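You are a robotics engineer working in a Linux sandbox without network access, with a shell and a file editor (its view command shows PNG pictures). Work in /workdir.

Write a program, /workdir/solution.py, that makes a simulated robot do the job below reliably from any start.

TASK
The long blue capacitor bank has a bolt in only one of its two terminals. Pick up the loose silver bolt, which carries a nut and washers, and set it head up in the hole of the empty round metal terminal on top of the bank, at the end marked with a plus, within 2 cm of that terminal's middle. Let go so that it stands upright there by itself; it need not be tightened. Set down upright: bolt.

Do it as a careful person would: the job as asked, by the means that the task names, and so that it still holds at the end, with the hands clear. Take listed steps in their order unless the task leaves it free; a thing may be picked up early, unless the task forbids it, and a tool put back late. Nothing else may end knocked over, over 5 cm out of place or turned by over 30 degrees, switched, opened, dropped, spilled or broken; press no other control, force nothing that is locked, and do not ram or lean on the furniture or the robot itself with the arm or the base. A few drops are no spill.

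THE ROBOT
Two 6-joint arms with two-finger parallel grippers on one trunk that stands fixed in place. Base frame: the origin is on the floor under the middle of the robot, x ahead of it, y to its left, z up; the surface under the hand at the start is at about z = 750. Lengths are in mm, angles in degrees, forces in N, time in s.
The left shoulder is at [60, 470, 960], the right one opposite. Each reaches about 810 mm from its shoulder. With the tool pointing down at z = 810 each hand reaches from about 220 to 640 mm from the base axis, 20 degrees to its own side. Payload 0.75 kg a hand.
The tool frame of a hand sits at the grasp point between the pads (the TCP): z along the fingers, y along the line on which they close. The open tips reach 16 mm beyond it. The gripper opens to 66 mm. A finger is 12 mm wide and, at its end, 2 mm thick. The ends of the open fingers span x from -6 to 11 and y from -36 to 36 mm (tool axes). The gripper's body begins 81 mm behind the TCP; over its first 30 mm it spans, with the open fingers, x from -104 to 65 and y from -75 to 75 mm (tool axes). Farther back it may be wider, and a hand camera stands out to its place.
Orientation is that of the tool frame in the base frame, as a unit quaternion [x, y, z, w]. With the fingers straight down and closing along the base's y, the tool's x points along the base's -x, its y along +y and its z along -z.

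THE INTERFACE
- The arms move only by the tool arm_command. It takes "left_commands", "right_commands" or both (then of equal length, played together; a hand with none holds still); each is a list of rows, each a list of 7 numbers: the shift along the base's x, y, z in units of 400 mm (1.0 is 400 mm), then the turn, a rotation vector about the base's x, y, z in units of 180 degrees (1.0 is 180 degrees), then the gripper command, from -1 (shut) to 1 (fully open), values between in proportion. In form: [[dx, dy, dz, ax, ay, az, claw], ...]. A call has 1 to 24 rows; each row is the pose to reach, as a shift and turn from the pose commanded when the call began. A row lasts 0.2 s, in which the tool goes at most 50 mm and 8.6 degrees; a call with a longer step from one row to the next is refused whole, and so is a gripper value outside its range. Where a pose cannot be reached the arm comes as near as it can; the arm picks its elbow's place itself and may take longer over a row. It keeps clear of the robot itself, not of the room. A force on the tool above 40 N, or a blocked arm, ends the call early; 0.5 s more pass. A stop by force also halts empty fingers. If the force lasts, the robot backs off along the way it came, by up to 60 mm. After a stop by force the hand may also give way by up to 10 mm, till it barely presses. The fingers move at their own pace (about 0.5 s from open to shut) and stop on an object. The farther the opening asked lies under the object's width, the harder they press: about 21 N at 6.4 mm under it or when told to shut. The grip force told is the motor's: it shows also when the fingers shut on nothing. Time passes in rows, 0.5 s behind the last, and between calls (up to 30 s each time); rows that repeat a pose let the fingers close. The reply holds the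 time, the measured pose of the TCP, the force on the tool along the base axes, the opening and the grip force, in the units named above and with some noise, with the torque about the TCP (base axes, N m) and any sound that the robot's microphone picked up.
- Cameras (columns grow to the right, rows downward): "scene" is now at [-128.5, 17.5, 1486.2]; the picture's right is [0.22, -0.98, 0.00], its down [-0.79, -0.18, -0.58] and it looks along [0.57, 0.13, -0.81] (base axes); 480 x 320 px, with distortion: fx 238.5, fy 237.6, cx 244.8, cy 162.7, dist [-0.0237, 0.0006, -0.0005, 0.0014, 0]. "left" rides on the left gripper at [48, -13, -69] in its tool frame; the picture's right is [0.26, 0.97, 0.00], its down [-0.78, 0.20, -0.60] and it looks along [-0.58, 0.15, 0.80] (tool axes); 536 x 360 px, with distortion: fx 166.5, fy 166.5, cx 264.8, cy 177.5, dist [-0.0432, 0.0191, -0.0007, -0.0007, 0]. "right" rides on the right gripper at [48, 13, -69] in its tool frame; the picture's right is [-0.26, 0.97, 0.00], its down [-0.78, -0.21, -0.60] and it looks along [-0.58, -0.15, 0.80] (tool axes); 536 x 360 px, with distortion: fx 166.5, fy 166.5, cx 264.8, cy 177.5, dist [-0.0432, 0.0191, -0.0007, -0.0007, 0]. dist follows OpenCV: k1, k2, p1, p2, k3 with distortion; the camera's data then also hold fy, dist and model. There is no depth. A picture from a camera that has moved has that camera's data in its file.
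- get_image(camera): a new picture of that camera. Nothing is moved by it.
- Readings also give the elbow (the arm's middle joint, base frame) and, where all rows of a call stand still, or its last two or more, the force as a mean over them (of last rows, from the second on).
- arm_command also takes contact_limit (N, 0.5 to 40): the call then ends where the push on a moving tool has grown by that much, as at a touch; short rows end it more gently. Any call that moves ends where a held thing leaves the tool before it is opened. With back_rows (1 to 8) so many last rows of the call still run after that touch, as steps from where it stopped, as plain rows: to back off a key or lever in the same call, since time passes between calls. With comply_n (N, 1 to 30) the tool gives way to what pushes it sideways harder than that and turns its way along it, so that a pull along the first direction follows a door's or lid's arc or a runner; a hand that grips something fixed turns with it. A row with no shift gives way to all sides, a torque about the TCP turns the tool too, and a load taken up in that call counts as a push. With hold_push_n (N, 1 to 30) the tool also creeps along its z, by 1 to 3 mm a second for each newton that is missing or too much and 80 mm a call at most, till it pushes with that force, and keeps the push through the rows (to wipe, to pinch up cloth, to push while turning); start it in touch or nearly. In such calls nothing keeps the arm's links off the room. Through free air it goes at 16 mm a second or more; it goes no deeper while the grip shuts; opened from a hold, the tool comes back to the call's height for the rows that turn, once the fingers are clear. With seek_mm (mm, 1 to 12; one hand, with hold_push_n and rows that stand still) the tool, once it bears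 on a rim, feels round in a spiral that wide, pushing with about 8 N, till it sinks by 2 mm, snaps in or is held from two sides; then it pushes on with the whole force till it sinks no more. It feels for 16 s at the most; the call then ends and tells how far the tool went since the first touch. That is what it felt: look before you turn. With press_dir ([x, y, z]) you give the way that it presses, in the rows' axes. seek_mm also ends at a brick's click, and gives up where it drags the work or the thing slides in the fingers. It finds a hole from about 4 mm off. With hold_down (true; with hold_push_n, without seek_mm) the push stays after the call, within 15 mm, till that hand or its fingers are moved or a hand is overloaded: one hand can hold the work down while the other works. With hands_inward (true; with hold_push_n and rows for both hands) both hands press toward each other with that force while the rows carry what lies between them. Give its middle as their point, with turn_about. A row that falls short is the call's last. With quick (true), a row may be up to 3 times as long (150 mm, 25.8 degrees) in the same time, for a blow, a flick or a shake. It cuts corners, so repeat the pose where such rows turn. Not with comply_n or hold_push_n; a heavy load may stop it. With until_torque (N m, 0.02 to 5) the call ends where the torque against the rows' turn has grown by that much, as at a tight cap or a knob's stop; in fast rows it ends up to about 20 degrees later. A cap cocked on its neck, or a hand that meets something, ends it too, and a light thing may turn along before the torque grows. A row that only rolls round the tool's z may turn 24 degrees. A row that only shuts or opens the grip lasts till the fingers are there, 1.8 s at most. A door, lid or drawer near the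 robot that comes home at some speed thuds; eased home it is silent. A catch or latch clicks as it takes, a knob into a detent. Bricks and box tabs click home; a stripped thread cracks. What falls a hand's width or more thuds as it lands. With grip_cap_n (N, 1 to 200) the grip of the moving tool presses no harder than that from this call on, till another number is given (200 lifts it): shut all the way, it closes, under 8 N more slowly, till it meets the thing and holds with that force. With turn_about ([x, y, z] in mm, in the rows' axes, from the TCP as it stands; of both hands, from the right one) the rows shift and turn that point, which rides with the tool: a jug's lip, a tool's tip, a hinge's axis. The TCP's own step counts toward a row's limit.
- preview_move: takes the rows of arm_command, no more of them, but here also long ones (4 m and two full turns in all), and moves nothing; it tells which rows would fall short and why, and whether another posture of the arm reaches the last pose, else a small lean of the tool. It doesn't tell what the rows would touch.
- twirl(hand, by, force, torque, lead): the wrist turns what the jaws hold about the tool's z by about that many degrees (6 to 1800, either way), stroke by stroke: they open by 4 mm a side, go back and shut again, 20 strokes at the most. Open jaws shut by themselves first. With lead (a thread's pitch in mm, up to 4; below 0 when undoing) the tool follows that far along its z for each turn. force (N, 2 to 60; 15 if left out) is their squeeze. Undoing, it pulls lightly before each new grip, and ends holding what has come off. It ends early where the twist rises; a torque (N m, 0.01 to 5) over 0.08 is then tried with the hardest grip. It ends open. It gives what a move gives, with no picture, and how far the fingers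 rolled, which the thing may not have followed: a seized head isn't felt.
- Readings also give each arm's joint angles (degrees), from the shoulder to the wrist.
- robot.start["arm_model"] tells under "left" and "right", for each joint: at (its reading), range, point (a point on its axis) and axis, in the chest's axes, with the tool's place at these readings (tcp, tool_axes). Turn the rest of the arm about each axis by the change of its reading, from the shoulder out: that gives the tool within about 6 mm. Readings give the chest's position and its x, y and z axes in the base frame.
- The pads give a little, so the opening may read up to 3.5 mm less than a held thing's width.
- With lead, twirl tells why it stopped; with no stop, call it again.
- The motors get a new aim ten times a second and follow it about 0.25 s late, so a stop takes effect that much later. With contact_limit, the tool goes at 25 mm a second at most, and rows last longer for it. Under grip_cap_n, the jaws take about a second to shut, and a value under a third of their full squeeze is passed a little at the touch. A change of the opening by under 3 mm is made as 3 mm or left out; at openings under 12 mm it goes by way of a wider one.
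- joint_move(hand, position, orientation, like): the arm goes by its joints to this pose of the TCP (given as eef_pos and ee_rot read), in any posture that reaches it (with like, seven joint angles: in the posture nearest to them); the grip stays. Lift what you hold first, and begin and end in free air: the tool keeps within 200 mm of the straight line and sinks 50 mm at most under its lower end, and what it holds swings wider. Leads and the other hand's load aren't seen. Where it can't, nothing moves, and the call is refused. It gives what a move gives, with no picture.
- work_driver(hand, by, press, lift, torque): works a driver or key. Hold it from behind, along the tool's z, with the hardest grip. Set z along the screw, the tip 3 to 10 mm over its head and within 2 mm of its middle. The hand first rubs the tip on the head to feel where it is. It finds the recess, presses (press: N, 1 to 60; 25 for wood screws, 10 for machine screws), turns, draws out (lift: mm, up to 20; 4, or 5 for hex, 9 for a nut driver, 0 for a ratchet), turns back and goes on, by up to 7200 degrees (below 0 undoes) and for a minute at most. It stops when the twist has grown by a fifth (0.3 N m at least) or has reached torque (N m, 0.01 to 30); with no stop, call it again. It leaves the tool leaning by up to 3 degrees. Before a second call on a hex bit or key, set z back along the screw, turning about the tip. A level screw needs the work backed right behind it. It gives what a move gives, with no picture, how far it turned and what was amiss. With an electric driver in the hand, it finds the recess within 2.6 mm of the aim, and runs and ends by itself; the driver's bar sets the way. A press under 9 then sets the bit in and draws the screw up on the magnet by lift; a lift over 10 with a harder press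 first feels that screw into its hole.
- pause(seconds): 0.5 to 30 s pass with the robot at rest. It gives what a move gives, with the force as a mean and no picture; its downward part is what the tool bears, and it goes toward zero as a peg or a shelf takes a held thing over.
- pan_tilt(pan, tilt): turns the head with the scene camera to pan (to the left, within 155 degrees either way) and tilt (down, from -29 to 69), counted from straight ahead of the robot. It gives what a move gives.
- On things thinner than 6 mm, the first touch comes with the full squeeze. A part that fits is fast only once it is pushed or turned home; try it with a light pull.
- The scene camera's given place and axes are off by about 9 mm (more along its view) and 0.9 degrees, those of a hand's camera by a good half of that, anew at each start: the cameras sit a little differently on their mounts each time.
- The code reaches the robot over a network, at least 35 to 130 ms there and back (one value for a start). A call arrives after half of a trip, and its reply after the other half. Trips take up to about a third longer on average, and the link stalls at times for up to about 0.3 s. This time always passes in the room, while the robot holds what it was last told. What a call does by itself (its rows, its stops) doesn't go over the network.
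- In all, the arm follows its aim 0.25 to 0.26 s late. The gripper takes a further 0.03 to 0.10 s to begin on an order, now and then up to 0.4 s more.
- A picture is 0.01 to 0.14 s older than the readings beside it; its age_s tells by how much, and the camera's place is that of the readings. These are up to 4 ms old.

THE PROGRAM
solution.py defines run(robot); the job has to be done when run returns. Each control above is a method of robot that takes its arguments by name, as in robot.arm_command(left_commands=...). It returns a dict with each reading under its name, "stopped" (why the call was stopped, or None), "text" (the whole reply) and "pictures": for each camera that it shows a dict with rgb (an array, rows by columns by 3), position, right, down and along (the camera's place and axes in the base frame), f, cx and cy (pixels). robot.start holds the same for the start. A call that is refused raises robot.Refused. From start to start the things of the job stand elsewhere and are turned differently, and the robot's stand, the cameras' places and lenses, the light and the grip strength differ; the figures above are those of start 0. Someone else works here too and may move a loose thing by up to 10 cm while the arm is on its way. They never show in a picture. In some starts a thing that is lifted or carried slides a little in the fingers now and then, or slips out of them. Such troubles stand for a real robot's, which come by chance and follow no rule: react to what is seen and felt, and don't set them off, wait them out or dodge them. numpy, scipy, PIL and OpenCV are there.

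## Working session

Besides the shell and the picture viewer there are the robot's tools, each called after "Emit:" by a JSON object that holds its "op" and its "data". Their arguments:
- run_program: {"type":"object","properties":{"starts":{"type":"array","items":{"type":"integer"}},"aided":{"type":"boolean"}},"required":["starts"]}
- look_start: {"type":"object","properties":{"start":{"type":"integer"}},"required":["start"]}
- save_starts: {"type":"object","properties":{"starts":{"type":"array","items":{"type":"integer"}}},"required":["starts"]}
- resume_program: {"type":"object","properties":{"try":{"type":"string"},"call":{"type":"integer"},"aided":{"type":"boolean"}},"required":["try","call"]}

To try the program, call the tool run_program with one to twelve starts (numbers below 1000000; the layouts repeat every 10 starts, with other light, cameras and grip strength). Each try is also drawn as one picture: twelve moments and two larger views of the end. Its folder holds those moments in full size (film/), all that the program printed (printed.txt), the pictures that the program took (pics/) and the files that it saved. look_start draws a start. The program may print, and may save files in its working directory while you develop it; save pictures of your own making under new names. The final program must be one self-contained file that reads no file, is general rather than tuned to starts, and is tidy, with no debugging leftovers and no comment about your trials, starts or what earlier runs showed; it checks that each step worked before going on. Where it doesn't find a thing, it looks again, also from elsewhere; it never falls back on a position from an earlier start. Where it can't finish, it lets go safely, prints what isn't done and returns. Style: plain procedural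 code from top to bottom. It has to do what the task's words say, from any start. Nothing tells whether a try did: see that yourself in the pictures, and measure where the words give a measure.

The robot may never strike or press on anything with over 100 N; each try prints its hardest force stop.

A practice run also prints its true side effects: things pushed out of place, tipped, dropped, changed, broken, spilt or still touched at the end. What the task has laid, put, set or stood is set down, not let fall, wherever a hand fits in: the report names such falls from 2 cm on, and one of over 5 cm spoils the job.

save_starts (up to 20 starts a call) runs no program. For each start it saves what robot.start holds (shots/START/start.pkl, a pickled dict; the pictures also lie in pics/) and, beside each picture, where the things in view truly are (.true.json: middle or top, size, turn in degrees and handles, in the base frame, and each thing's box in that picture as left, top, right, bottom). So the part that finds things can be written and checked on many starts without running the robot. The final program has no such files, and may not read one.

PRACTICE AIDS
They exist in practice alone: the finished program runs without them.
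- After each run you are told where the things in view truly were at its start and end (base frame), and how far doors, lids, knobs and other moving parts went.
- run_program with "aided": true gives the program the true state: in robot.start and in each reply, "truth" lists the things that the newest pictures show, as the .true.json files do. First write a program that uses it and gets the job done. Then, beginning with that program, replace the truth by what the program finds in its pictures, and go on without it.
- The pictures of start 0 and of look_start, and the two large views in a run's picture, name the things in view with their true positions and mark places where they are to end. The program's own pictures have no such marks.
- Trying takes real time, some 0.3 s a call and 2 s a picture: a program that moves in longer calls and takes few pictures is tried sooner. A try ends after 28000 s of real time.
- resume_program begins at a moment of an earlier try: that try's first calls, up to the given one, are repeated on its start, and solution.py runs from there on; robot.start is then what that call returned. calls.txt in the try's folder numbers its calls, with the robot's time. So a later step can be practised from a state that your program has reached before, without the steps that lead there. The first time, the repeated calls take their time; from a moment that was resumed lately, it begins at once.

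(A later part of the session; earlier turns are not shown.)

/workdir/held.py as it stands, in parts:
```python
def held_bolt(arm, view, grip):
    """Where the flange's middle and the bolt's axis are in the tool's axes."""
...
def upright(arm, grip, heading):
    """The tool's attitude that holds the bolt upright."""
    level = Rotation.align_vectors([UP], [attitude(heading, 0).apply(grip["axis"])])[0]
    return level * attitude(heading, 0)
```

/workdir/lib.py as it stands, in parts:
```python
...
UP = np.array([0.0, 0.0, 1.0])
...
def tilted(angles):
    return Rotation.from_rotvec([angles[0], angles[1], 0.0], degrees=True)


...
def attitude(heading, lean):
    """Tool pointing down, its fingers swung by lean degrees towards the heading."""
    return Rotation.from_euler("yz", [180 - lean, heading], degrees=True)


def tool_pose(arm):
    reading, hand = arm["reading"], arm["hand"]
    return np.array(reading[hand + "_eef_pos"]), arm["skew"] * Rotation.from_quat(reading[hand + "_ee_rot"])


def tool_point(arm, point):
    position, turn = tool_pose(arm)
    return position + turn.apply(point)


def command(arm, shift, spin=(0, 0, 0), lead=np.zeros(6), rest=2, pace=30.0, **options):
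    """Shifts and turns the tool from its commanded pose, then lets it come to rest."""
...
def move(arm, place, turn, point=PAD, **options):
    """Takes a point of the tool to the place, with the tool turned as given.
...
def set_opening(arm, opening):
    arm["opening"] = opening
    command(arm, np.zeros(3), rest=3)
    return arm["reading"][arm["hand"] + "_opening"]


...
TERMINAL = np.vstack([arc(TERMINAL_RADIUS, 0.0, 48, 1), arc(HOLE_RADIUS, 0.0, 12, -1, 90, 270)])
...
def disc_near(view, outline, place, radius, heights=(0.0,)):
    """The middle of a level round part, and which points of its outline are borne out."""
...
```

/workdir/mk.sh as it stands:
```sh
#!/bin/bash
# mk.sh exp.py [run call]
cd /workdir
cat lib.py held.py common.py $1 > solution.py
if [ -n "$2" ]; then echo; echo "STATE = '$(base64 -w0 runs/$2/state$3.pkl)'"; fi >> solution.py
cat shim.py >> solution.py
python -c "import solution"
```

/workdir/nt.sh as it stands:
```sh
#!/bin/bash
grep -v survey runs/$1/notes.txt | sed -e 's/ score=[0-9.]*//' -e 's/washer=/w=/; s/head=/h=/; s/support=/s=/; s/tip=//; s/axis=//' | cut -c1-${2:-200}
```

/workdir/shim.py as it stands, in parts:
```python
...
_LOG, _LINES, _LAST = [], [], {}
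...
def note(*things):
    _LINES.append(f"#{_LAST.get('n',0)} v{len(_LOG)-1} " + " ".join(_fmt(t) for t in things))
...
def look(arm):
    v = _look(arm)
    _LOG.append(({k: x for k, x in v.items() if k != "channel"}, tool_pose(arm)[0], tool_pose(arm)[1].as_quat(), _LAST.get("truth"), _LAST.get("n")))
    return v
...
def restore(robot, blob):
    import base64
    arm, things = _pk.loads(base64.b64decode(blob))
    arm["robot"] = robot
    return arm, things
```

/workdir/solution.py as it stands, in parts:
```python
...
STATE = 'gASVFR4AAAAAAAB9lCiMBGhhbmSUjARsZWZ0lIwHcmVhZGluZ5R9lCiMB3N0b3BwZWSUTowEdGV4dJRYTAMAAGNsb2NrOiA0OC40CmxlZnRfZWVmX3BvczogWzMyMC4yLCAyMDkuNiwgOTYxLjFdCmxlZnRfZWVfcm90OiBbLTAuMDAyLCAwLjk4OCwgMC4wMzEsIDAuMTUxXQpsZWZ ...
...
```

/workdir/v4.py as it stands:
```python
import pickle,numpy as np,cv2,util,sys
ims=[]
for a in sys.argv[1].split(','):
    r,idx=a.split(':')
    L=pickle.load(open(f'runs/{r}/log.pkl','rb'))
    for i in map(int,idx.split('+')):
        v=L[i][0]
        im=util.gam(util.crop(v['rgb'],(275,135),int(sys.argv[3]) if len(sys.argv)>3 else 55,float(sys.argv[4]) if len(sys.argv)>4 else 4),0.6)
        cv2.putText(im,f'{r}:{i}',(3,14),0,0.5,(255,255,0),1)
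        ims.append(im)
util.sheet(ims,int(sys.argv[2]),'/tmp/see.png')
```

```bash
cd /workdir && cat > exp13.py <<'EOF'


def run(robot):
    arm, things = restore(robot, STATE)
    arm["reading"] = robot.start
    grip, goal = things["grip"], things["goal"]
    turn = tool_pose(arm)[1]
    def tell(name):
        note(name, tool_point(arm, grip["foot"]) - goal, arm["reading"]["left_force"], arm["reading"]["left_torque"][2], arm["reading"]["left_opening"])
        return look(arm)
    for k in range(2):
        command(arm, np.array([0, 0, -2.0]), rest=3)
        tell("down")
    for k in range(4):
        about = tool_pose(arm)[1].apply(grip["foot"])
        command(arm, np.array([0, 0, -0.3]), arm["skew"].inv().apply([0, 0, -15.0]), turn_about=list(about))
        tell("turn")
    set_opening(arm, 36.0)
    tell("open")
EOF
./mk.sh exp13.py 029_start11 48
```

```text
(no output)
```

Emit:
{"op": "resume_program", "data": {"try": "029_start11", "call": 48, "aided": true}}

```text
start 11: the program ran to its end; ended at 72 s after 14 calls; force stops 0; side effects: plus bolt tipped; picture: runs/035_start11/film.png
truly, at the start (base frame, mm): plus terminal bolt middle [302.0, -20.0, 776.0], turned -111.0 degrees; supercapacitor bank middle [385.0, 49.0, 821.0], turned -82.0 degrees; minus terminal bolt middle [409.0, -117.0, 919.0], turned -82.0 degrees; minus terminal nut middle [409.0, -117.0, 900.0], turned to 90.0 degrees (shut 0.0, open 12470.0); minus terminal washer middle [409.0, -117.0, 894.0], slid to -0.0 (shut 0.0, open 43.0); plus terminal nut middle [302.0, -20.0, 765.0], turned to 90.0 degrees (shut 0.0, open 7862.0); plus terminal washer middle [302.0, -20.0, 758.0], slid to -0.2 (shut 0.0, open 27.0); pliers handle middle [317.0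, -197.0, 756.0], turned to 5.0 degrees (shut 0.0, open 34.0); pliers middle [338.0, -199.0, 756.0], turned 81.0 degrees; adapter minus wire middle [480.0, 66.0, 752.0]; black meter lead middle [516.0, 22.0, 762.0]; red meter lead middle [518.0, 43.0, 764.0]; adapter plus wire middle [464.0, 140.0, 754.0]; red banana plug middle [554.0, -49.0, 783.0], turned -97.0 degrees; black banana plug middle [551.0, -68.0, 783.0], turned -97.0 degrees; hand fan middle [296.0, 428.0, 831.0], turned 51.0 degrees
truly, at the end (base frame, mm): plus terminal bolt middle [363.0, 211.0, 900.0], turned -172.0 degrees; supercapacitor bank middle [385.0, 49.0, 821.0], turned -82.0 degrees; plus terminal nut middle [364.0, 201.0, 901.0], turned to 90.0 degrees (shut 0.0, open 7862.0); plus spring washer middle [364.0, 197.0, 902.0], slid to 0.3 (shut 0.0, open 28.0); plus terminal washer middle [364.0, 195.0, 902.0], slid to -0.0 (shut 0.0, open 27.0); taped splice middle [424.0, 272.0, 755.0], turned -90.0 degrees; adapter plus wire middle [455.0, 223.0, 755.0]; red alligator clip middle [473.0, 225.0, 756.0], turned -15.0 degrees; adapter plus wire middle [402.0, 322.0, 759.0]; red tape flag middle [470.0, 196.0, 752.0], turned -90.0 degrees; red alligator clip lever middle [478.0, 230.0, 756.0], turned to -0.0 degrees (shut 0.0, open 38.0); red clip lead middle [501.0, 140.0, 758.0]; tied hank of adapter cord middle [514.0, 175.0, 758.0], turned -90.0 degrees; adapter cord middle [538.0, 238.0, 771.0]; hand fan middle [296.0, 428.0, 831.0], turned 51.0 degrees; power adapter middle [536.0, 322.0, 791.0], turned -115.0 degrees
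truly, parts that move: minus terminal nut turns from 0 (shut) to 12470 (open) degrees: 90 at the start, 90 to 90 on the way, 90 at the end; minus terminal washer slides from 0 (shut) to 43 (open) mm: -0 at the start, -0 to -0 on the way, -0 at the end; plus terminal nut turns from 0 (shut) to 7862 (open) degrees: 90 at the start, 90 to 90 on the way, 90 at the end; plus terminal washer slides from 0 (shut) to 27 (open) mm: -0.2 at the start, -0.2 to -0 on the way, -0 at the end; pliers handle turns from 0 (shut) to 34 (open) degrees: 5 at the start, 5 to 5 on the way, 5 at the end; black alligator clip lever turns from 0 (shut) to 38 (open) degrees: -0 at the start, -0 to -0 on the way, -0 at the end; fan button slides from 0 (shut) to 2 (open) mm: -0 at the start, -0 to -0 on the way, -0 at the end; red alligator clip lever turns from 0 (shut) to 38 (open) degrees: -0 at the start, -0 to -0 on the way, -0 at the end
```

```bash
cd /workdir && ./nt.sh $(ls runs | tail -1) 130 | cut -d' ' -f3- | tr -s ' '
```

```text
down [0.002 0.126 0.298] [-1.5 2.7 5.5] 0.120 13.8
 truth [[376.0 201.0 924.0] -119.0 899.0] [-0.700 0.270] [385.0 49.0 821.0]
down [0.603 -0.668 -0.695] [0.100 -0.900 6.3] 0.080 13.8
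 truth [[377.0 201.0 923.0] -120.0 898.0] [-0.690 0.270] [385.0 49.0 821.0]
turn [-1.3 0.656 -12.5] [9.6 -9.6 -1.1] 0.040 13.8
 truth [[373.0 198.0 911.0] -135.0 885.0] [-0.580 0.420] [385.0 49.0 821.0]
turn [-1.1 1.3 -14.0] [12.1 -10.7 -1.0] 0.040 13.5
 truth [[372.0 197.0 910.0] -149.0 886.0] [-0.480 0.590] [385.0 49.0 821.0]
turn [-2.3 1.0 -14.4] [7.2 -8.1 -3.5] -0.010 13.5
 truth [[367.0 194.0 910.0] -164.0 886.0] [-0.320 0.710] [385.0 49.0 821.0]
turn [-3.1 1.4 -13.9] [4.3 -4.4 -4.1] 0.010 13.5
 truth [[363.0 194.0 910.0] -179.0 886.0] [-0.130 0.780] [385.0 49.0 821.0]
open [-3.0 1.1 -13.4] [3.8 -2.4 -5.0] 0.050 35.6
 truth [[363.0 211.0 900.0] -172.0 886.0] [-0.110 0.980] [385.0 49.0 821.0]
```

```bash
cd /workdir && cat > exp13.py <<'EOF'


def run(robot):
    arm, things = restore(robot, STATE)
    arm["reading"] = robot.start
    grip, goal = things["grip"], things["goal"]
    turn = tool_pose(arm)[1]
    def tell(name):
        note(name, tool_point(arm, grip["foot"]) - goal, arm["reading"]["clock"], arm["reading"]["left_opening"])
        return look(arm)
    move(arm, goal + 12 * UP, turn, grip["foot"], rest=3)
    tell("up")
    move(arm, goal + 25 * UP, turn, grip["foot"], rest=3)
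    tell("up")
    move(arm, goal + [-0.5, 0.5, 5], turn, grip["foot"], rest=3)
    tell("hover")
    for k in range(4):
        command(arm, np.array([0, 0, -1.5]), rest=3)
        tell("down")
EOF
./mk.sh exp13.py 029_start11 48
```

```text
(no output)
```

Emit:
{"op": "resume_program", "data": {"try": "029_start11", "call": 48, "aided": true}}

```text
start 11: the program ran to its end; ended at 71 s after 14 calls; force stops 0; side effects: plus bolt tipped; plus bolt is still touched; plus bolt does not stay where it was left; picture: runs/036_start11/film.png
truly, at the start (base frame, mm): plus terminal bolt middle [302.0, -20.0, 776.0], turned -111.0 degrees; supercapacitor bank middle [385.0, 49.0, 821.0], turned -82.0 degrees; minus terminal bolt middle [409.0, -117.0, 919.0], turned -82.0 degrees; minus terminal nut middle [409.0, -117.0, 900.0], turned to 90.0 degrees (shut 0.0, open 12470.0); minus terminal washer middle [409.0, -117.0, 894.0], slid to -0.0 (shut 0.0, open 43.0); plus terminal nut middle [302.0, -20.0, 765.0], turned to 90.0 degrees (shut 0.0, open 7862.0); plus terminal washer middle [302.0, -20.0, 758.0], slid to -0.2 (shut 0.0, open 27.0); pliers handle middle [317.0, -197.0, 756.0], turned to 5.0 degrees (shut 0.0, open 34.0); pliers middle [338.0, -199.0, 756.0], turned 81.0 degrees; adapter minus wire middle [480.0, 66.0, 752.0]; black meter lead middle [516.0, 22.0, 762.0]; red meter lead middle [518.0, 43.0, 764.0]; adapter plus wire middle [464.0, 140.0, 754.0]; red banana plug middle [554.0, -49.0, 783.0], turned -97.0 degrees; black banana plug middle [551.0, -68.0, 783.0], turned -97.0 degrees; hand fan middle [296.0, 428.0, 831.0], turned 51.0 degrees
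truly, at the end (base frame, mm): plus terminal bolt middle [375.0, 201.0, 929.0], turned -117.0 degrees; supercapacitor bank middle [385.0, 49.0, 821.0], turned -82.0 degrees; plus terminal washer middle [387.0, 197.0, 917.0], slid to -0.2 (shut 0.0, open 27.0); adapter plus wire middle [402.0, 322.0, 759.0]; adapter plus wire middle [464.0, 140.0, 754.0]; red tape marker middle [405.0, 368.0, 776.0], turned -91.0 degrees; red clip lead middle [501.0, 140.0, 758.0]; tied hank of adapter cord middle [514.0, 175.0, 758.0], turned -90.0 degrees; fan rotor middle [296.0, 428.0, 858.0], turned to -0.0 degrees (shut 0.0, open 360.0); adapter cord middle [538.0, 238.0, 771.0]; adapter plus wire middle [419.0, 392.0, 779.0]; hand fan middle [296.0, 428.0, 831.0], turned 51.0 degrees; fan button middle [310.0, 416.0, 792.0], slid to -0.0 (shut 0.0, open 2.0); adapter minus wire middle [480.0, 66.0, 752.0]; power strip middle [477.0, 374.0, 766.0], turned -115.0 degrees; red-flagged bare wire end middle [441.0, 422.0, 779.0], turned -90.0 degrees
truly, parts that move: minus terminal nut turns from 0 (shut) to 12470 (open) degrees: 90 at the start, 90 to 90 on the way, 90 at the end; minus terminal washer slides from 0 (shut) to 43 (open) mm: -0 at the start, -0 to -0 on the way, -0 at the end; plus terminal nut turns from 0 (shut) to 7862 (open) degrees: 90 at the start, 90 to 90 on the way, 90 at the end; plus terminal washer slides from 0 (shut) to 27 (open) mm: -0.2 at the start, -0.2 to -0.2 on the way, -0.2 at the end; pliers handle turns from 0 (shut) to 34 (open) degrees: 5 at the start, 5 to 5 on the way, 5 at the end; plus spring washer slides from 0 (shut) to 28 (open) mm: 0.3 at the start, 0.3 to 0.3 on the way, 0.3 at the end; fan rotor turns from 0 (shut) to 360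 (open) degrees: -0 at the start, -0 to -0 on the way, -0 at the end; fan button slides from 0 (shut) to 2 (open) mm: -0 at the start, -0 to -0 on the way, -0 at the end
```

```bash
cd /workdir && ./nt.sh $(ls runs | tail -1) 130 | cut -d' ' -f3- | tr -s ' '; ./nt.sh 029_start11 130 | grep -E "truth|held" | tail -24 | cut -d' ' -f1,3- | tr -s ' '
```

```text
up [0.722 -0.283 9.6] 61.1 14.0
 truth [[377.0 201.0 933.0] -117.0 908.0] [-0.700 0.220] [385.0 49.0 821.0]
up [0.734 -0.900 23.6] 62.7 14.0
 truth [[377.0 201.0 947.0] -117.0 922.0] [-0.700 0.220] [385.0 49.0 821.0]
hover [-1.1 -0.922 8.7] 64.5 14.0
 truth [[375.0 202.0 933.0] -117.0 907.0] [-0.700 0.240] [385.0 49.0 821.0]
down [-1.0 -0.722 7.7] 66.1 14.0
 truth [[375.0 202.0 932.0] -117.0 907.0] [-0.700 0.240] [385.0 49.0 821.0]
down [-0.919 -0.722 7.2] 67.7 14.0
 truth [[375.0 202.0 931.0] -117.0 906.0] [-0.700 0.240] [385.0 49.0 821.0]
down [-0.633 -1.0 6.2] 69.2 14.0
 truth [[375.0 201.0 930.0] -117.0 905.0] [-0.700 0.240] [385.0 49.0 821.0]
down [-0.533 -0.907 4.8] 70.8 14.0
 truth [[375.0 201.0 929.0] -117.0 903.0] [-0.700 0.240] [385.0 49.0 821.0]
#26 truth [[302.0 -20.0 776.0] 1 [750.0 802.0]] [[0.000 0.020 1.0] -0.200]
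#26 held [-0.919 -0.000 1.5] [10.6 -1.8 45.5] up [-0.009 0.028] 0.683 0.000 res 0.210 open 14.0
#28 truth [[300.0 -17.0 806.0] 1 [780.0 832.0]] [[0.000 0.010 1.0] -0.200]
#28 held [-0.961 0.000 1.4] [10.3 -1.5 45.6] up [-0.006 0.010] 0.733 0.000 res 0.210 open 14.0
#30 truth [[307.0 -30.0 1029.0] 5 [1002.0 1055.0]] [[-0.030 0.080 1.0] -0.200]
#30 held [-1.1 0.001 1.4] [10.0 -1.5 45.6] up [-0.035 0.075] 0.867 0.000 res 0.562 open 14.0
#32 truth [[358.0 206.0 991.0] 2 [965.0 1017.0]] [[0.030 -0.020 1.0] -0.200]
#32 held [-1.1 0.000 1.4] [10.2 -1.2 45.6] up [0.023 -0.018] 0.833 0.000 res 0.109 open 14.0
#34 truth [[363.0 238.0 953.0] 1 [927.0 979.0]] [[0.010 -0.010 1.0] -0.200]
#34 held [-1.1 0.000 1.4] [10.2 -1.4 45.5] up [0.005 0.000] 0.700 0.000 res 0.310 open 14.0
#36 truth [[362.0 174.0 952.0] 0 [926.0 978.0]] [[0.010 0.000 1.0] -0.200]
#36 held [-1.2 0.000 1.4] [9.9 -1.4 45.6] up [-0.005 0.005] 0.867 0.000 res 0.388 open 14.0
#38 truth [[365.0 203.0 986.0] 1 [960.0 1011.0]] [[0.010 0.000 1.0] -0.200]
#38 held [-2.0 0.124 1.1] [10.5 -1.4 44.9] up [0.030 -0.002] 0.917 0.625 res 0.530 open 14.0
#40 truth [[362.0 206.0 964.0] 1 [938.0 990.0]] [[-0.010 0.000 1.0] -0.200]
#40 held [-2.0 0.000 1.4] [10.5 -1.3 45.2] up [0.006 -0.008] 0.917 0.000 res 0.231 open 14.0
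#42 truth [[361.0 205.0 948.0] 2 [922.0 974.0]] [[-0.020 0.020 1.0] -0.200]
#42 held [-2.1 0.000 1.4] [10.6 -1.5 45.1] up [-0.000 0.014] 0.750 0.000 res 0.457 open 14.0
#48 truth [[361.0 207.0 921.0] 2 [895.0 947.0]] [[-0.020 0.020 1.0] -0.200]
#48 held [-2.3 0.001 1.3] [10.4 -1.4 45.1] up [0.002 0.005] 0.883 0.000 res 0.845 open 14.0
#49 STOPPED stopped in row 4 (left hand): it sank and bears again, or is held from two sides; the commanded pose is now the me
#49 TEXT stopped in row 4 (left hand): it sank and bears again, or is held from two sides; the commanded pose is now the measu
#50 truth [[377.0 198.0 910.0] 55 [886.0 933.0]] [[-0.760 0.290 0.580] 0.000]
#50 held [-2.2 0.002 -3.7] [5.4 3.5 41.1] up [-0.119 -0.105] 0.750 0.000 res 5.4 open 12.4
```

```bash
cd /workdir && sed -n '24,50p' runs/029_start11/calls.txt | tr '\n' ';' | sed 's/ s arm_command/a/g; s/ s get_image/i/g'; cat > exp13.py <<'EOF'


def run(robot):
    arm, things = restore(robot, STATE)
    arm["reading"] = robot.start
    grip, goal = things["grip"], things["goal"]
    turn = tool_pose(arm)[1]
    def tell(name):
        note(name, tool_point(arm, grip["foot"]) - goal, arm["reading"]["clock"], arm["reading"]["left_opening"], arm["reading"]["left_gripper_force"])
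        return look(arm)
    command(arm, np.zeros(3), rest=3, grip_cap_n=200.0)
    tell("hard")
    for k in range(10):
        move(arm, goal + [0, 0, 15 + 15 * (k % 2)], turn, grip["foot"], rest=3)
        tell("hover")
EOF
./mk.sh exp13.py 029_start11 42
```

```text
24 31.6a;25 34.8a;26 34.9i;27 37.3a;28 37.4i;29 40.1a;30 40.2i;31 43.4a;32 43.5i;33 45.3a;34 45.4i;35 47.4a;36 47.5i;37 49.3a;38 49.4i;39 51.0a;40 51.1i;41 52.7a;42 52.8i;43 54.4a;44 55.6a;45 56.9a;46 58.1a;47 59.4a;48 59.5i;49 65.1a;50 65.2i;
```

Emit:
{"op": "resume_program", "data": {"try": "029_start11", "call": 42, "aided": true}}

```text
start 11: the program ran to its end; ended at 72 s after 22 calls; force stops 0; side effects: plus bolt is still touched; picture: runs/037_start11/film.png
truly, at the start (base frame, mm): plus terminal bolt middle [302.0, -20.0, 776.0], turned -111.0 degrees; supercapacitor bank middle [385.0, 49.0, 821.0], turned -82.0 degrees; minus terminal bolt middle [409.0, -117.0, 919.0], turned -82.0 degrees; minus terminal nut middle [409.0, -117.0, 900.0], turned to 90.0 degrees (shut 0.0, open 12470.0); minus terminal washer middle [409.0, -117.0, 894.0], slid to -0.0 (shut 0.0, open 43.0); plus terminal nut middle [302.0, -20.0, 765.0], turned to 90.0 degrees (shut 0.0, open 7862.0); plus terminal washer middle [302.0, -20.0, 758.0], slid to -0.2 (shut 0.0, open 27.0); pliers handle middle [317.0, -197.0, 756.0], turned to 5.0 degrees (shut 0.0, open 34.0); pliers middle [338.0, -199.0, 756.0], turned 81.0 degrees; adapter minus wire middle [480.0, 66.0, 752.0]; black meter lead middle [516.0, 22.0, 762.0]; red meter lead middle [518.0, 43.0, 764.0]; adapter plus wire middle [464.0, 140.0, 754.0]; red banana plug middle [554.0, -49.0, 783.0], turned -97.0 degrees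; black banana plug middle [551.0, -68.0, 783.0], turned -97.0 degrees; hand fan middle [296.0, 428.0, 831.0], turned 51.0 degrees
truly, at the end (base frame, mm): plus terminal bolt middle [361.0, 207.0, 945.0], turned -119.0 degrees; supercapacitor bank middle [385.0, 49.0, 821.0], turned -82.0 degrees; plus terminal nut middle [362.0, 207.0, 934.0], turned to 90.0 degrees (shut 0.0, open 7862.0); plus spring washer middle [362.0, 207.0, 930.0], slid to 0.3 (shut 0.0, open 28.0); plus terminal washer middle [362.0, 207.0, 927.0], slid to -0.2 (shut 0.0, open 27.0); adapter plus wire middle [402.0, 322.0, 759.0]; adapter plus wire middle [464.0, 140.0, 754.0]; red tape marker middle [405.0, 368.0, 776.0], turned -91.0 degrees; fan rotor middle [296.0, 428.0, 858.0], turned to -0.0 degrees (shut 0.0, open 360.0); red clip lead middle [501.0, 140.0, 758.0]; tied hank of adapter cord middle [514.0, 175.0, 758.0], turned -90.0 degrees; adapter cord middle [538.0, 238.0, 771.0]; adapter plus wire middle [419.0, 392.0, 779.0]; hand fan middle [296.0, 428.0, 831.0], turned 51.0 degrees; power adapter middle [536.0, 322.0, 791.0], turned -115.0 degrees; fan button middle [310.0, 416.0, 792.0], slid to -0.0 (shut 0.0, open 2.0)
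truly, parts that move: minus terminal nut turns from 0 (shut) to 12470 (open) degrees: 90 at the start, 90 to 90 on the way, 90 at the end; minus terminal washer slides from 0 (shut) to 43 (open) mm: -0 at the start, -0 to -0 on the way, -0 at the end; plus terminal nut turns from 0 (shut) to 7862 (open) degrees: 90 at the start, 90 to 90 on the way, 90 at the end; plus terminal washer slides from 0 (shut) to 27 (open) mm: -0.2 at the start, -0.2 to -0.2 on the way, -0.2 at the end; pliers handle turns from 0 (shut) to 34 (open) degrees: 5 at the start, 5 to 5 on the way, 5 at the end; black alligator clip lever turns from 0 (shut) to 38 (open) degrees: -0 at the start, -0 to -0 on the way, -0 at the end; fan button slides from 0 (shut) to 2 (open) mm: -0 at the start, -0 to -0 on the way, -0 at the end; red alligator clip lever turns from 0 (shut) to 38 (open) degrees: -0 at the start, -0 to -0 on the way, -0 at the end
```

```bash
cd /workdir && ./nt.sh $(ls runs | tail -1) 130 | cut -d' ' -f3- | tr -s ' ' | paste - - | sed 's/\[385.0 49.0 821.0\]//'
```

```text
hard [-0.700 -0.980 26.6] 54.3 13.2 20.3	 truth [[361.0 206.0 946.0] -119.0 920.0] [-0.030 0.020] 
hover [0.490 0.924 17.5] 56.1 13.2 19.7	 truth [[362.0 208.0 937.0] -119.0 911.0] [-0.030 0.020] 
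hover [-1.1 0.403 25.5] 57.9 13.2 19.6	 truth [[361.0 207.0 945.0] -119.0 919.0] [-0.020 0.010] 
hover [0.791 -0.678 19.0] 59.7 13.2 19.4	 truth [[363.0 206.0 938.0] -119.0 912.0] [-0.030 0.020] 
hover [-0.457 1.0 24.3] 61.4 13.2 19.5	 truth [[362.0 207.0 944.0] -119.0 918.0] [-0.010 0.020] 
hover [0.975 -1.5 19.7] 63.2 13.2 20.2	 truth [[363.0 205.0 939.0] -119.0 913.0] [-0.030 0.030] 
hover [0.113 0.693 26.4] 65.0 13.2 20.8	 truth [[362.0 207.0 946.0] -119.0 920.0] [-0.020 0.010] 
hover [0.389 -1.1 20.5] 66.8 13.2 19.4	 truth [[362.0 206.0 939.0] -119.0 913.0] [-0.030 0.030] 
hover [-0.269 1.6 24.5] 68.5 13.2 19.5	 truth [[362.0 208.0 944.0] -119.0 918.0] [-0.010 0.020] 
hover [0.683 -1.3 19.0] 70.3 13.2 19.9	 truth [[362.0 206.0 938.0] -119.0 912.0] [-0.030 0.030] 
hover [-0.785 0.620 25.4] 72.1 13.2 19.9	 truth [[361.0 207.0 945.0] -119.0 919.0] [-0.020 0.010] 
```

```bash
cd /workdir && sed -i 's/rest=3, grip_cap_n=200.0/rest=3/; s/range(10)/range(7)/' exp13.py && ./mk.sh exp13.py 029_start11 42
```

```text
(no output)
```

Emit:
{"op": "resume_program", "data": {"try": "029_start11", "call": 42, "aided": true}}

```text
start 11: the program ran to its end; ended at 67 s after 16 calls; force stops 0; side effects: plus bolt is still touched; picture: runs/038_start11/film.png
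truly, at the start (base frame, mm): plus terminal bolt middle [302.0, -20.0, 776.0], turned -111.0 degrees; supercapacitor bank middle [385.0, 49.0, 821.0], turned -82.0 degrees; minus terminal bolt middle [409.0, -117.0, 919.0], turned -82.0 degrees; minus terminal nut middle [409.0, -117.0, 900.0], turned to 90.0 degrees (shut 0.0, open 12470.0); minus terminal washer middle [409.0, -117.0, 894.0], slid to -0.0 (shut 0.0, open 43.0); plus terminal nut middle [302.0, -20.0, 765.0], turned to 90.0 degrees (shut 0.0, open 7862.0); plus terminal washer middle [302.0, -20.0, 758.0], slid to -0.2 (shut 0.0, open 27.0); pliers handle middle [317.0, -197.0, 756.0], turned to 5.0 degrees (shut 0.0, open 34.0); pliers middle [338.0, -199.0, 756.0], turned 81.0 degrees; adapter minus wire middle [480.0, 66.0, 752.0]; black meter lead middle [516.0, 22.0, 762.0]; red meter lead middle [518.0, 43.0, 764.0]; adapter plus wire middle [464.0, 140.0, 754.0]; red banana plug middle [554.0, -49.0, 783.0], turned -97.0 degrees; black banana plug middle [551.0, -68.0, 783.0], turned -97.0 degrees; hand fan middle [296.0, 428.0, 831.0], turned 51.0 degrees
truly, at the end (base frame, mm): plus terminal bolt middle [362.0, 206.0, 938.0], turned -118.0 degrees; supercapacitor bank middle [385.0, 49.0, 821.0], turned -82.0 degrees; plus terminal nut middle [363.0, 206.0, 927.0], turned to 90.0 degrees (shut 0.0, open 7862.0); plus spring washer middle [363.0, 206.0, 923.0], slid to 0.3 (shut 0.0, open 28.0); plus terminal washer middle [363.0, 206.0, 920.0], slid to -0.2 (shut 0.0, open 27.0); adapter plus wire middle [402.0, 322.0, 759.0]; adapter plus wire middle [464.0, 140.0, 754.0]; red tape marker middle [405.0, 368.0, 776.0], turned -91.0 degrees; fan rotor middle [296.0, 428.0, 858.0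], turned to -0.0 degrees (shut 0.0, open 360.0); red clip lead middle [501.0, 140.0, 758.0]; tied hank of adapter cord middle [514.0, 175.0, 758.0], turned -90.0 degrees; adapter cord middle [538.0, 238.0, 771.0]; adapter plus wire middle [419.0, 392.0, 779.0]; hand fan middle [296.0, 428.0, 831.0], turned 51.0 degrees; fan button middle [310.0, 416.0, 792.0], slid to -0.0 (shut 0.0, open 2.0); adapter minus wire middle [480.0, 66.0, 752.0]
truly, parts that move: minus terminal nut turns from 0 (shut) to 12470 (open) degrees: 90 at the start, 90 to 90 on the way, 90 at the end; minus terminal washer slides from 0 (shut) to 43 (open) mm: -0 at the start, -0 to -0 on the way, -0 at the end; plus terminal nut turns from 0 (shut) to 7862 (open) degrees: 90 at the start, 90 to 90 on the way, 90 at the end; plus terminal washer slides from 0 (shut) to 27 (open) mm: -0.2 at the start, -0.2 to -0.2 on the way, -0.2 at the end; pliers handle turns from 0 (shut) to 34 (open) degrees: 5 at the start, 5 to 5 on the way, 5 at the end; plus spring washer slides from 0 (shut) to 28 (open) mm: 0.3 at the start, 0.3 to 0.3 on the way, 0.3 at the end; fan rotor turns from 0 (shut) to 360 (open) degrees: -0 at the start, -0 to -0 on the way, -0 at the end; fan button slides from 0 (shut) to 2 (open) mm: -0 at the start, -0 to -0 on the way, -0 at the end
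```

```bash
cd /workdir && ./nt.sh $(ls runs | tail -1) 130 | cut -d' ' -f3- | tr -s ' ' | paste - - | sed 's/\[385.0 49.0 821.0\]//'
```

```text
hard [-1.2 -1.4 28.1] 54.3 14.0 3.8	 truth [[361.0 205.0 947.0] -119.0 921.0] [-0.020 0.020] 
hover [0.901 1.2 15.5] 56.1 14.0 3.6	 truth [[363.0 208.0 935.0] -119.0 909.0] [-0.020 0.020] 
hover [-0.558 1.1 24.9] 57.9 14.0 3.6	 truth [[362.0 207.0 944.0] -119.0 918.0] [-0.020 0.010] 
hover [0.385 -0.487 17.7] 59.7 14.0 3.7	 truth [[362.0 206.0 937.0] -119.0 911.0] [-0.030 0.020] 
hover [-0.578 -0.274 27.5] 61.5 14.0 4.3	 truth [[362.0 206.0 947.0] -119.0 921.0] [-0.020 0.020] 
hover [1.5 -0.969 18.9] 63.3 14.0 4.3	 truth [[363.0 206.0 938.0] -119.0 912.0] [-0.030 0.030] 
hover [-0.985 0.324 27.0] 65.0 14.0 3.7	 truth [[361.0 207.0 946.0] -119.0 920.0] [-0.020 0.010] 
hover [0.804 -0.220 18.5] 66.8 14.0 3.9	 truth [[362.0 206.0 938.0] -118.0 912.0] [-0.030 0.020] 
```

```bash
cd /workdir && cat > exp14.py <<'EOF'


def run(robot):
    arm, things = restore(robot, STATE)
    arm["reading"] = robot.start
    grip, goal = things["grip"], things["goal"]
    command(arm, np.zeros(3), rest=3, grip_cap_n=200.0)
    def truth():
        T = _LAST["truth"]; w = T.get("plus terminal washer") or T.get("plus terminal nut"); b = T.get("plus terminal bolt")
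        return b and b["centre"], w and w["axis"][:2]
    for off, tilt in TRIALS:
        for gap in (65, 45, 25):
            t = tilted(tilt) * upright(arm, grip, 0)
            spot = goal + [off[0], off[1], 0]
            move(arm, spot + gap * UP, t, grip["foot"])
            if gap == 65: continue
            view = look(arm)
            grip = held_bolt(arm, view, grip)
            if gap == 45:
                middle, borne = disc_near(dict(view, channel=view["rgb"][..., 0]), TERMINAL, goal, 12)
                ray = middle - view["position"]
                goal = view["position"] + ray * (goal[2] - view["position"][2]) / ray[2]
        before = truth()
        spot = goal + [off[0], off[1], 0]
        move(arm, spot - 3 * UP, t, grip["foot"], rest=3, pace=6.0)
        at = tool_point(arm, grip["foot"]) - goal
        look(arm)
        note("TRIAL", off, tilt, "at", at, before[1], "->", truth(), arm["reading"]["left_opening"], arm["reading"]["left_force"], grip["flange"])
        move(arm, tool_point(arm, grip["foot"]) + 14 * UP, tool_pose(arm)[1], grip["foot"], pace=4.0)

TRIALS = [((0, 0), (0, 0)), ((-2, 0), (0, 0)), ((2, 0), (0, 0)), ((0, 2), (0, 0)), ((0, -2), (0, 0)), ((0, 0), (0, 6)), ((0, 0), (0, -6)), ((0, 0), (6, 0)), ((0, 0), (0, 10)), ((-3, 0), (0, 0)), ((3, 0), (0, 0))]
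EOF
./mk.sh exp14.py 029_start11 42
```

```text
(no output)
```

Emit:
{"op": "resume_program", "data": {"try": "029_start11", "call": 42, "aided": true}}

```text
start 11: the program ran to its end; ended at 160 s after 89 calls; force stops 0; side effects: plus bolt is still touched; picture: runs/039_start11/film.png
truly, at the start (base frame, mm): plus terminal bolt middle [302.0, -20.0, 776.0], turned -111.0 degrees; supercapacitor bank middle [385.0, 49.0, 821.0], turned -82.0 degrees; minus terminal bolt middle [409.0, -117.0, 919.0], turned -82.0 degrees; minus terminal nut middle [409.0, -117.0, 900.0], turned to 90.0 degrees (shut 0.0, open 12470.0); minus terminal washer middle [409.0, -117.0, 894.0], slid to -0.0 (shut 0.0, open 43.0); plus terminal nut middle [302.0, -20.0, 765.0], turned to 90.0 degrees (shut 0.0, open 7862.0); plus terminal washer middle [302.0, -20.0, 758.0], slid to -0.2 (shut 0.0, open 27.0); pliers handle middle [317.0, -197.0, 756.0], turned to 5.0 degrees (shut 0.0, open 34.0); pliers middle [338.0, -199.0, 756.0], turned 81.0 degrees; adapter minus wire middle [480.0, 66.0, 752.0]; black meter lead middle [516.0, 22.0, 762.0]; red meter lead middle [518.0, 43.0, 764.0]; adapter plus wire middle [464.0, 140.0, 754.0]; red banana plug middle [554.0, -49.0, 783.0], turned -97.0 degrees; black banana plug middle [551.0, -68.0, 783.0], turned -97.0 degrees; hand fan middle [296.0, 428.0, 831.0], turned 51.0 degrees
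truly, at the end (base frame, mm): plus terminal bolt middle [364.0, 211.0, 928.0], turned -117.0 degrees; supercapacitor bank middle [385.0, 49.0, 821.0], turned -82.0 degrees; plus terminal nut middle [361.0, 214.0, 918.0], turned to 90.0 degrees (shut 0.0, open 7862.0); plus spring washer middle [360.0, 215.0, 914.0], slid to 0.3 (shut 0.0, open 28.0); plus terminal washer middle [360.0, 215.0, 912.0], slid to -0.2 (shut 0.0, open 27.0); adapter plus wire middle [402.0, 322.0, 759.0]; red tape marker middle [405.0, 368.0, 776.0], turned -91.0 degrees; red clip lead middle [501.0, 140.0, 758.0]; tied hank of adapter cord middle [514.0, 175.0, 758.0], turned -90.0 degrees; adapter cord middle [538.0, 238.0, 771.0]; adapter plus wire middle [419.0, 392.0, 779.0]; power adapter middle [536.0, 322.0, 791.0], turned -115.0 degrees; hand fan middle [296.0, 428.0, 831.0], turned 51.0 degrees; power strip middle [477.0, 374.0, 766.0], turned -115.0 degrees; red-flagged bare wire end middle [441.0, 422.0, 779.0], turned -90.0 degrees; red probe lead middle [571.0, 157.0, 755.0]
truly, parts that move: minus terminal nut turns from 0 (shut) to 12470 (open) degrees: 90 at the start, 90 to 90 on the way, 90 at the end; minus terminal washer slides from 0 (shut) to 43 (open) mm: -0 at the start, -0 to -0 on the way, -0 at the end; plus terminal nut turns from 0 (shut) to 7862 (open) degrees: 90 at the start, 90 to 90 on the way, 90 at the end; plus terminal washer slides from 0 (shut) to 27 (open) mm: -0.2 at the start, -0.2 to -0.1 on the way, -0.2 at the end; pliers handle turns from 0 (shut) to 34 (open) degrees: 5 at the start, 5 to 5 on the way, 5 at the end; plus spring washer slides from 0 (shut) to 28 (open) mm: 0.3 at the start, 0.3 to 0.3 on the way, 0.3 at the end; fan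 rotor turns from 0 (shut) to 360 (open) degrees: -0 at the start, -0 to -0 on the way, -0 at the end; fan button slides from 0 (shut) to 2 (open) mm: -0 at the start, -0 to -0 on the way, -0 at the end
```

```bash
cd /workdir && ./nt.sh $(ls runs | tail -1) 200 | grep -E "TRIAL|STOP|Error" | cut -d' ' -f4- | tr -s ' ' | sed 's/\.0\b//g; s/0\.000/0/g'
```

```text
[0 0] [0 0] at [1.2 -0.079 -3.8] [-0.010 0.010] -> [[356 207 915] [0.450 0.010]] 13.5 [1.1 -3 7.4] [-0.599 -0.001 -1.2]
[-2 0] [0 0] at [-2.2 0.894 -0.325] [0.100 -0.020] -> [[361 205 919] [0.110 0]] 13.5 [-2.1 -1.4 7.9] [0.224 -0.001 -0.234]
[2 0] [0 0] at [1.9 -0.429 -1.6] [0.030 0] -> [[360 208 919] [0.280 -0.180]] 13.2 [-0.300 -3.3 7] [-0.086 0.001 -0.388]
[0 2] [0 0] at [0.589 3.3 -2.9] [0.270 -0.180] -> [[359 212 917] [0.270 -0.190]] 13.2 [0.100 -3.4 5.7] [-0.086 0.001 -0.388]
[0 -2] [0 0] at [0.617 -2.3 -1.8] [0.270 -0.180] -> [[358 206 919] [0.270 -0.200]] 13.2 [1.5 -1.4 7.4] [-0.086 0.001 -0.388]
[0 0] [0 6] at [0.376 -0.645 -1.4] [0.400 -0.450] -> [[363 213 921] [0.400 -0.450]] 13 [1.2 -1.7 6.1] [1 -0.020 -1.8]
[0 0] [0 -6] at [0.684 -0.067 -1.7] [0.230 -0.450] -> [[358 215 920] [0.230 -0.450]] 13 [-1.4 -3.7 5.5] [1 -0.020 -1.8]
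[0 0] [6 0] at [1.4 0.666 0.283] [0.250 -0.350] -> [[363 208 922] [0.240 -0.350]] 13 [0.700 -2.7 5.4] [2 -0.005 -1.8]
[0 0] [0 10] at [0.197 0.383 -3.4] [0.400 -0.250] -> [[366 210 918] [0.400 -0.250]] 13 [1.3 -1.2 7.3] [2 -0.005 -1.8]
[-3 0] [0 0] at [-2.1 -0.958 -2.1] [0.240 -0.260] -> [[359 209 919] [0.250 -0.260]] 13 [-0.900 -2.8 5.8] [2 -0.005 -1.8]
[3 0] [0 0] at [3.6 0.277 -2.7] [0.250 -0.260] -> [[364 210 918] [0.240 -0.260]] 13 [1.8 -1.9 6.4] [2 -0.005 -1.8]
```

```bash
cd /workdir && tail -2 runs/036_start11/calls.txt; cat >> shim.py <<'EOF'
def true_bolt():
    T = _LAST["truth"]; w = T.get("plus terminal washer") or T.get("plus terminal nut") or T.get("plus spring washer"); b = T.get("plus terminal bolt")
    return b and b["centre"], w and w["axis"][:2]
EOF
cat > nt2.sh <<'EOF'
#!/bin/bash
# nt2.sh pattern [run]
r=${2:-$(ls runs | tail -1)}
grep -E "$1|STOP|Error" runs/$r/notes.txt | cut -d' ' -f2- | tr -s ' ' | sed 's/\.0\b//g; s/-\?0\.000/0/g; s/\(0\.[0-9][0-9]\)[0-9]/\1/g' | cut -c1-${3:-200}
EOF
chmod +x nt2.sh
cat > exp13.py <<'EOF'


def run(robot):
    arm, things = restore(robot, STATE)
    arm["reading"] = robot.start
    grip, goal = things["grip"], things["goal"]
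    def tell(name):
        view = look(arm)
        note("T", name, arm["reading"]["left_opening"], arm["reading"]["left_gripper_force"], true_bolt(), tool_point(arm, grip["flange"]))
    move(arm, goal + [0, 0, 70], attitude(0, 0), grip["flange"])
    tell("level")
    command(arm, np.zeros(3), rest=6, grip_cap_n=1.0)
    tell("cap1")
    command(arm, np.array([0, 0, 10.0]), rest=3)
    tell("up")
    for o in (14.5, 15.0, 15.5, 16.0, 16.5):
        arm["opening"] = o
        command(arm, np.zeros(3), rest=6, grip_cap_n=200.0)
        tell(o)
        arm["opening"] = 0.0
        command(arm, np.zeros(3), rest=6, grip_cap_n=5.0)
        tell("shut")
EOF
./mk.sh exp13.py 029_start11 48
```

```text
61 70.8 s arm_command
62 70.9 s get_image
```

Emit:
{"op": "resume_program", "data": {"try": "036_start11", "call": 62, "aided": true}}

```text
start 11: the program ran to its end; ended at 102 s after 26 calls; force stops 0; side effects: plus bolt tipped; plus bolt was dropped, not set down; picture: runs/040_start11/film.png
truly, at the start (base frame, mm): plus terminal bolt middle [302.0, -20.0, 776.0], turned -111.0 degrees; supercapacitor bank middle [385.0, 49.0, 821.0], turned -82.0 degrees; minus terminal bolt middle [409.0, -117.0, 919.0], turned -82.0 degrees; minus terminal nut middle [409.0, -117.0, 900.0], turned to 90.0 degrees (shut 0.0, open 12470.0); minus terminal washer middle [409.0, -117.0, 894.0], slid to -0.0 (shut 0.0, open 43.0); plus terminal nut middle [302.0, -20.0, 765.0], turned to 90.0 degrees (shut 0.0, open 7862.0); plus terminal washer middle [302.0, -20.0, 758.0], slid to -0.2 (shut 0.0, open 27.0); pliers handle middle [317.0, -197.0, 756.0], turned to 5.0 degrees (shut 0.0, open 34.0); pliers middle [338.0, -199.0, 756.0], turned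 81.0 degrees; adapter minus wire middle [480.0, 66.0, 752.0]; black meter lead middle [516.0, 22.0, 762.0]; red meter lead middle [518.0, 43.0, 764.0]; adapter plus wire middle [464.0, 140.0, 754.0]; red banana plug middle [554.0, -49.0, 783.0], turned -97.0 degrees; black banana plug middle [551.0, -68.0, 783.0], turned -97.0 degrees; hand fan middle [296.0, 428.0, 831.0], turned 51.0 degrees
truly, at the end (base frame, mm): supercapacitor bank middle [385.0, 49.0, 821.0], turned -82.0 degrees; taped splice middle [424.0, 272.0, 755.0], turned -90.0 degrees; red tape flag middle [470.0, 196.0, 752.0], turned -90.0 degrees; adapter plus wire middle [402.0, 322.0, 759.0]; adapter plus wire middle [464.0, 141.0, 754.0]; red tape marker middle [405.0, 368.0, 776.0], turned -91.0 degrees; fan rotor middle [296.0, 428.0, 858.0], turned to -0.0 degrees (shut 0.0, open 360.0); red clip lead middle [501.0, 140.0, 758.0]; tied hank of adapter cord middle [514.0, 175.0, 758.0], turned -90.0 degrees; adapter cord middle [538.0, 238.0, 771.0]; adapter plus wire middle [419.0, 392.0, 779.0]; hand fan middle [296.0, 428.0, 831.0], turned 51.0 degrees; power adapter middle [536.0, 322.0, 791.0], turned -115.0 degrees; fan button middle [310.0, 416.0, 792.0], slid to -0.0 (shut 0.0, open 2.0); adapter minus wire middle [480.0, 66.0, 752.0]; power strip middle [477.0, 374.0, 766.0], turned -115.0 degrees
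truly, parts that move: minus terminal nut turns from 0 (shut) to 12470 (open) degrees: 90 at the start, 90 to 90 on the way, 90 at the end; minus terminal washer slides from 0 (shut) to 43 (open) mm: -0 at the start, -0 to -0 on the way, -0 at the end; plus terminal nut turns from 0 (shut) to 7862 (open) degrees: 90 at the start, 90 to 90 on the way, 90 at the end; plus terminal washer slides from 0 (shut) to 27 (open) mm: -0.2 at the start, -0.2 to -0 on the way, -0 at the end; pliers handle turns from 0 (shut) to 34 (open) degrees: 5 at the start, 5 to 5 on the way, 5 at the end; plus spring washer slides from 0 (shut) to 28 (open) mm: 0.3 at the start, 0.3 to 0.3 on the way, 0.3 at the end; fan rotor turns from 0 (shut) to 360 (open) degrees: -0 at the start, -0 to -0 on the way, -0 at the end; fan button slides from 0 (shut) to 2 (open) mm: -0 at the start, -0 to -0 on the way, -0 at the end
```

```bash
cd /workdir && ./nt2.sh " T "; python v4.py $(ls runs | tail -1):0+2+3+5+7+9+11+12 4 60 2.5
```

```text
v0 T level 14 4.4 [[371 203 942] [-0.48 0.25]] [362.8 209.3 959.7]
v1 T cap1 14 2.1 [[370 202 942] [-0.41 0.25]] [363.1 208.8 959.8]
v2 T up 14 2 [[369 203 947] [-0.40 0.25]] [362.8 209.4 965.4]
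v3 T 14.5 14 0 [None None] [363.6 208.8 967.1]
v4 T shut 0 1.7 [None None] [363.9 208.7 967.4]
v5 T 15 15.1 0.20 [None None] [364.3 208.6 967.6]
v6 T shut 0 0 [None None] [364.4 208.7 967.6]
v7 T 15.5 15.1 0.10 [None None] [364.5 208.7 967.6]
v8 T shut 0 16.3 [None None] [364.5 208.8 967.6]
v9 T 16 15.9 0.10 [None None] [364.6 208.7 967.7]
v10 T shut 0 11.8 [None None] [364.7 208.8 967.6]
v11 T 16.5 15.9 0.10 [None None] [364.7 208.9 967.5]
v12 T shut 0 11.7 [None None] [364.8 208.8 967.6]
```

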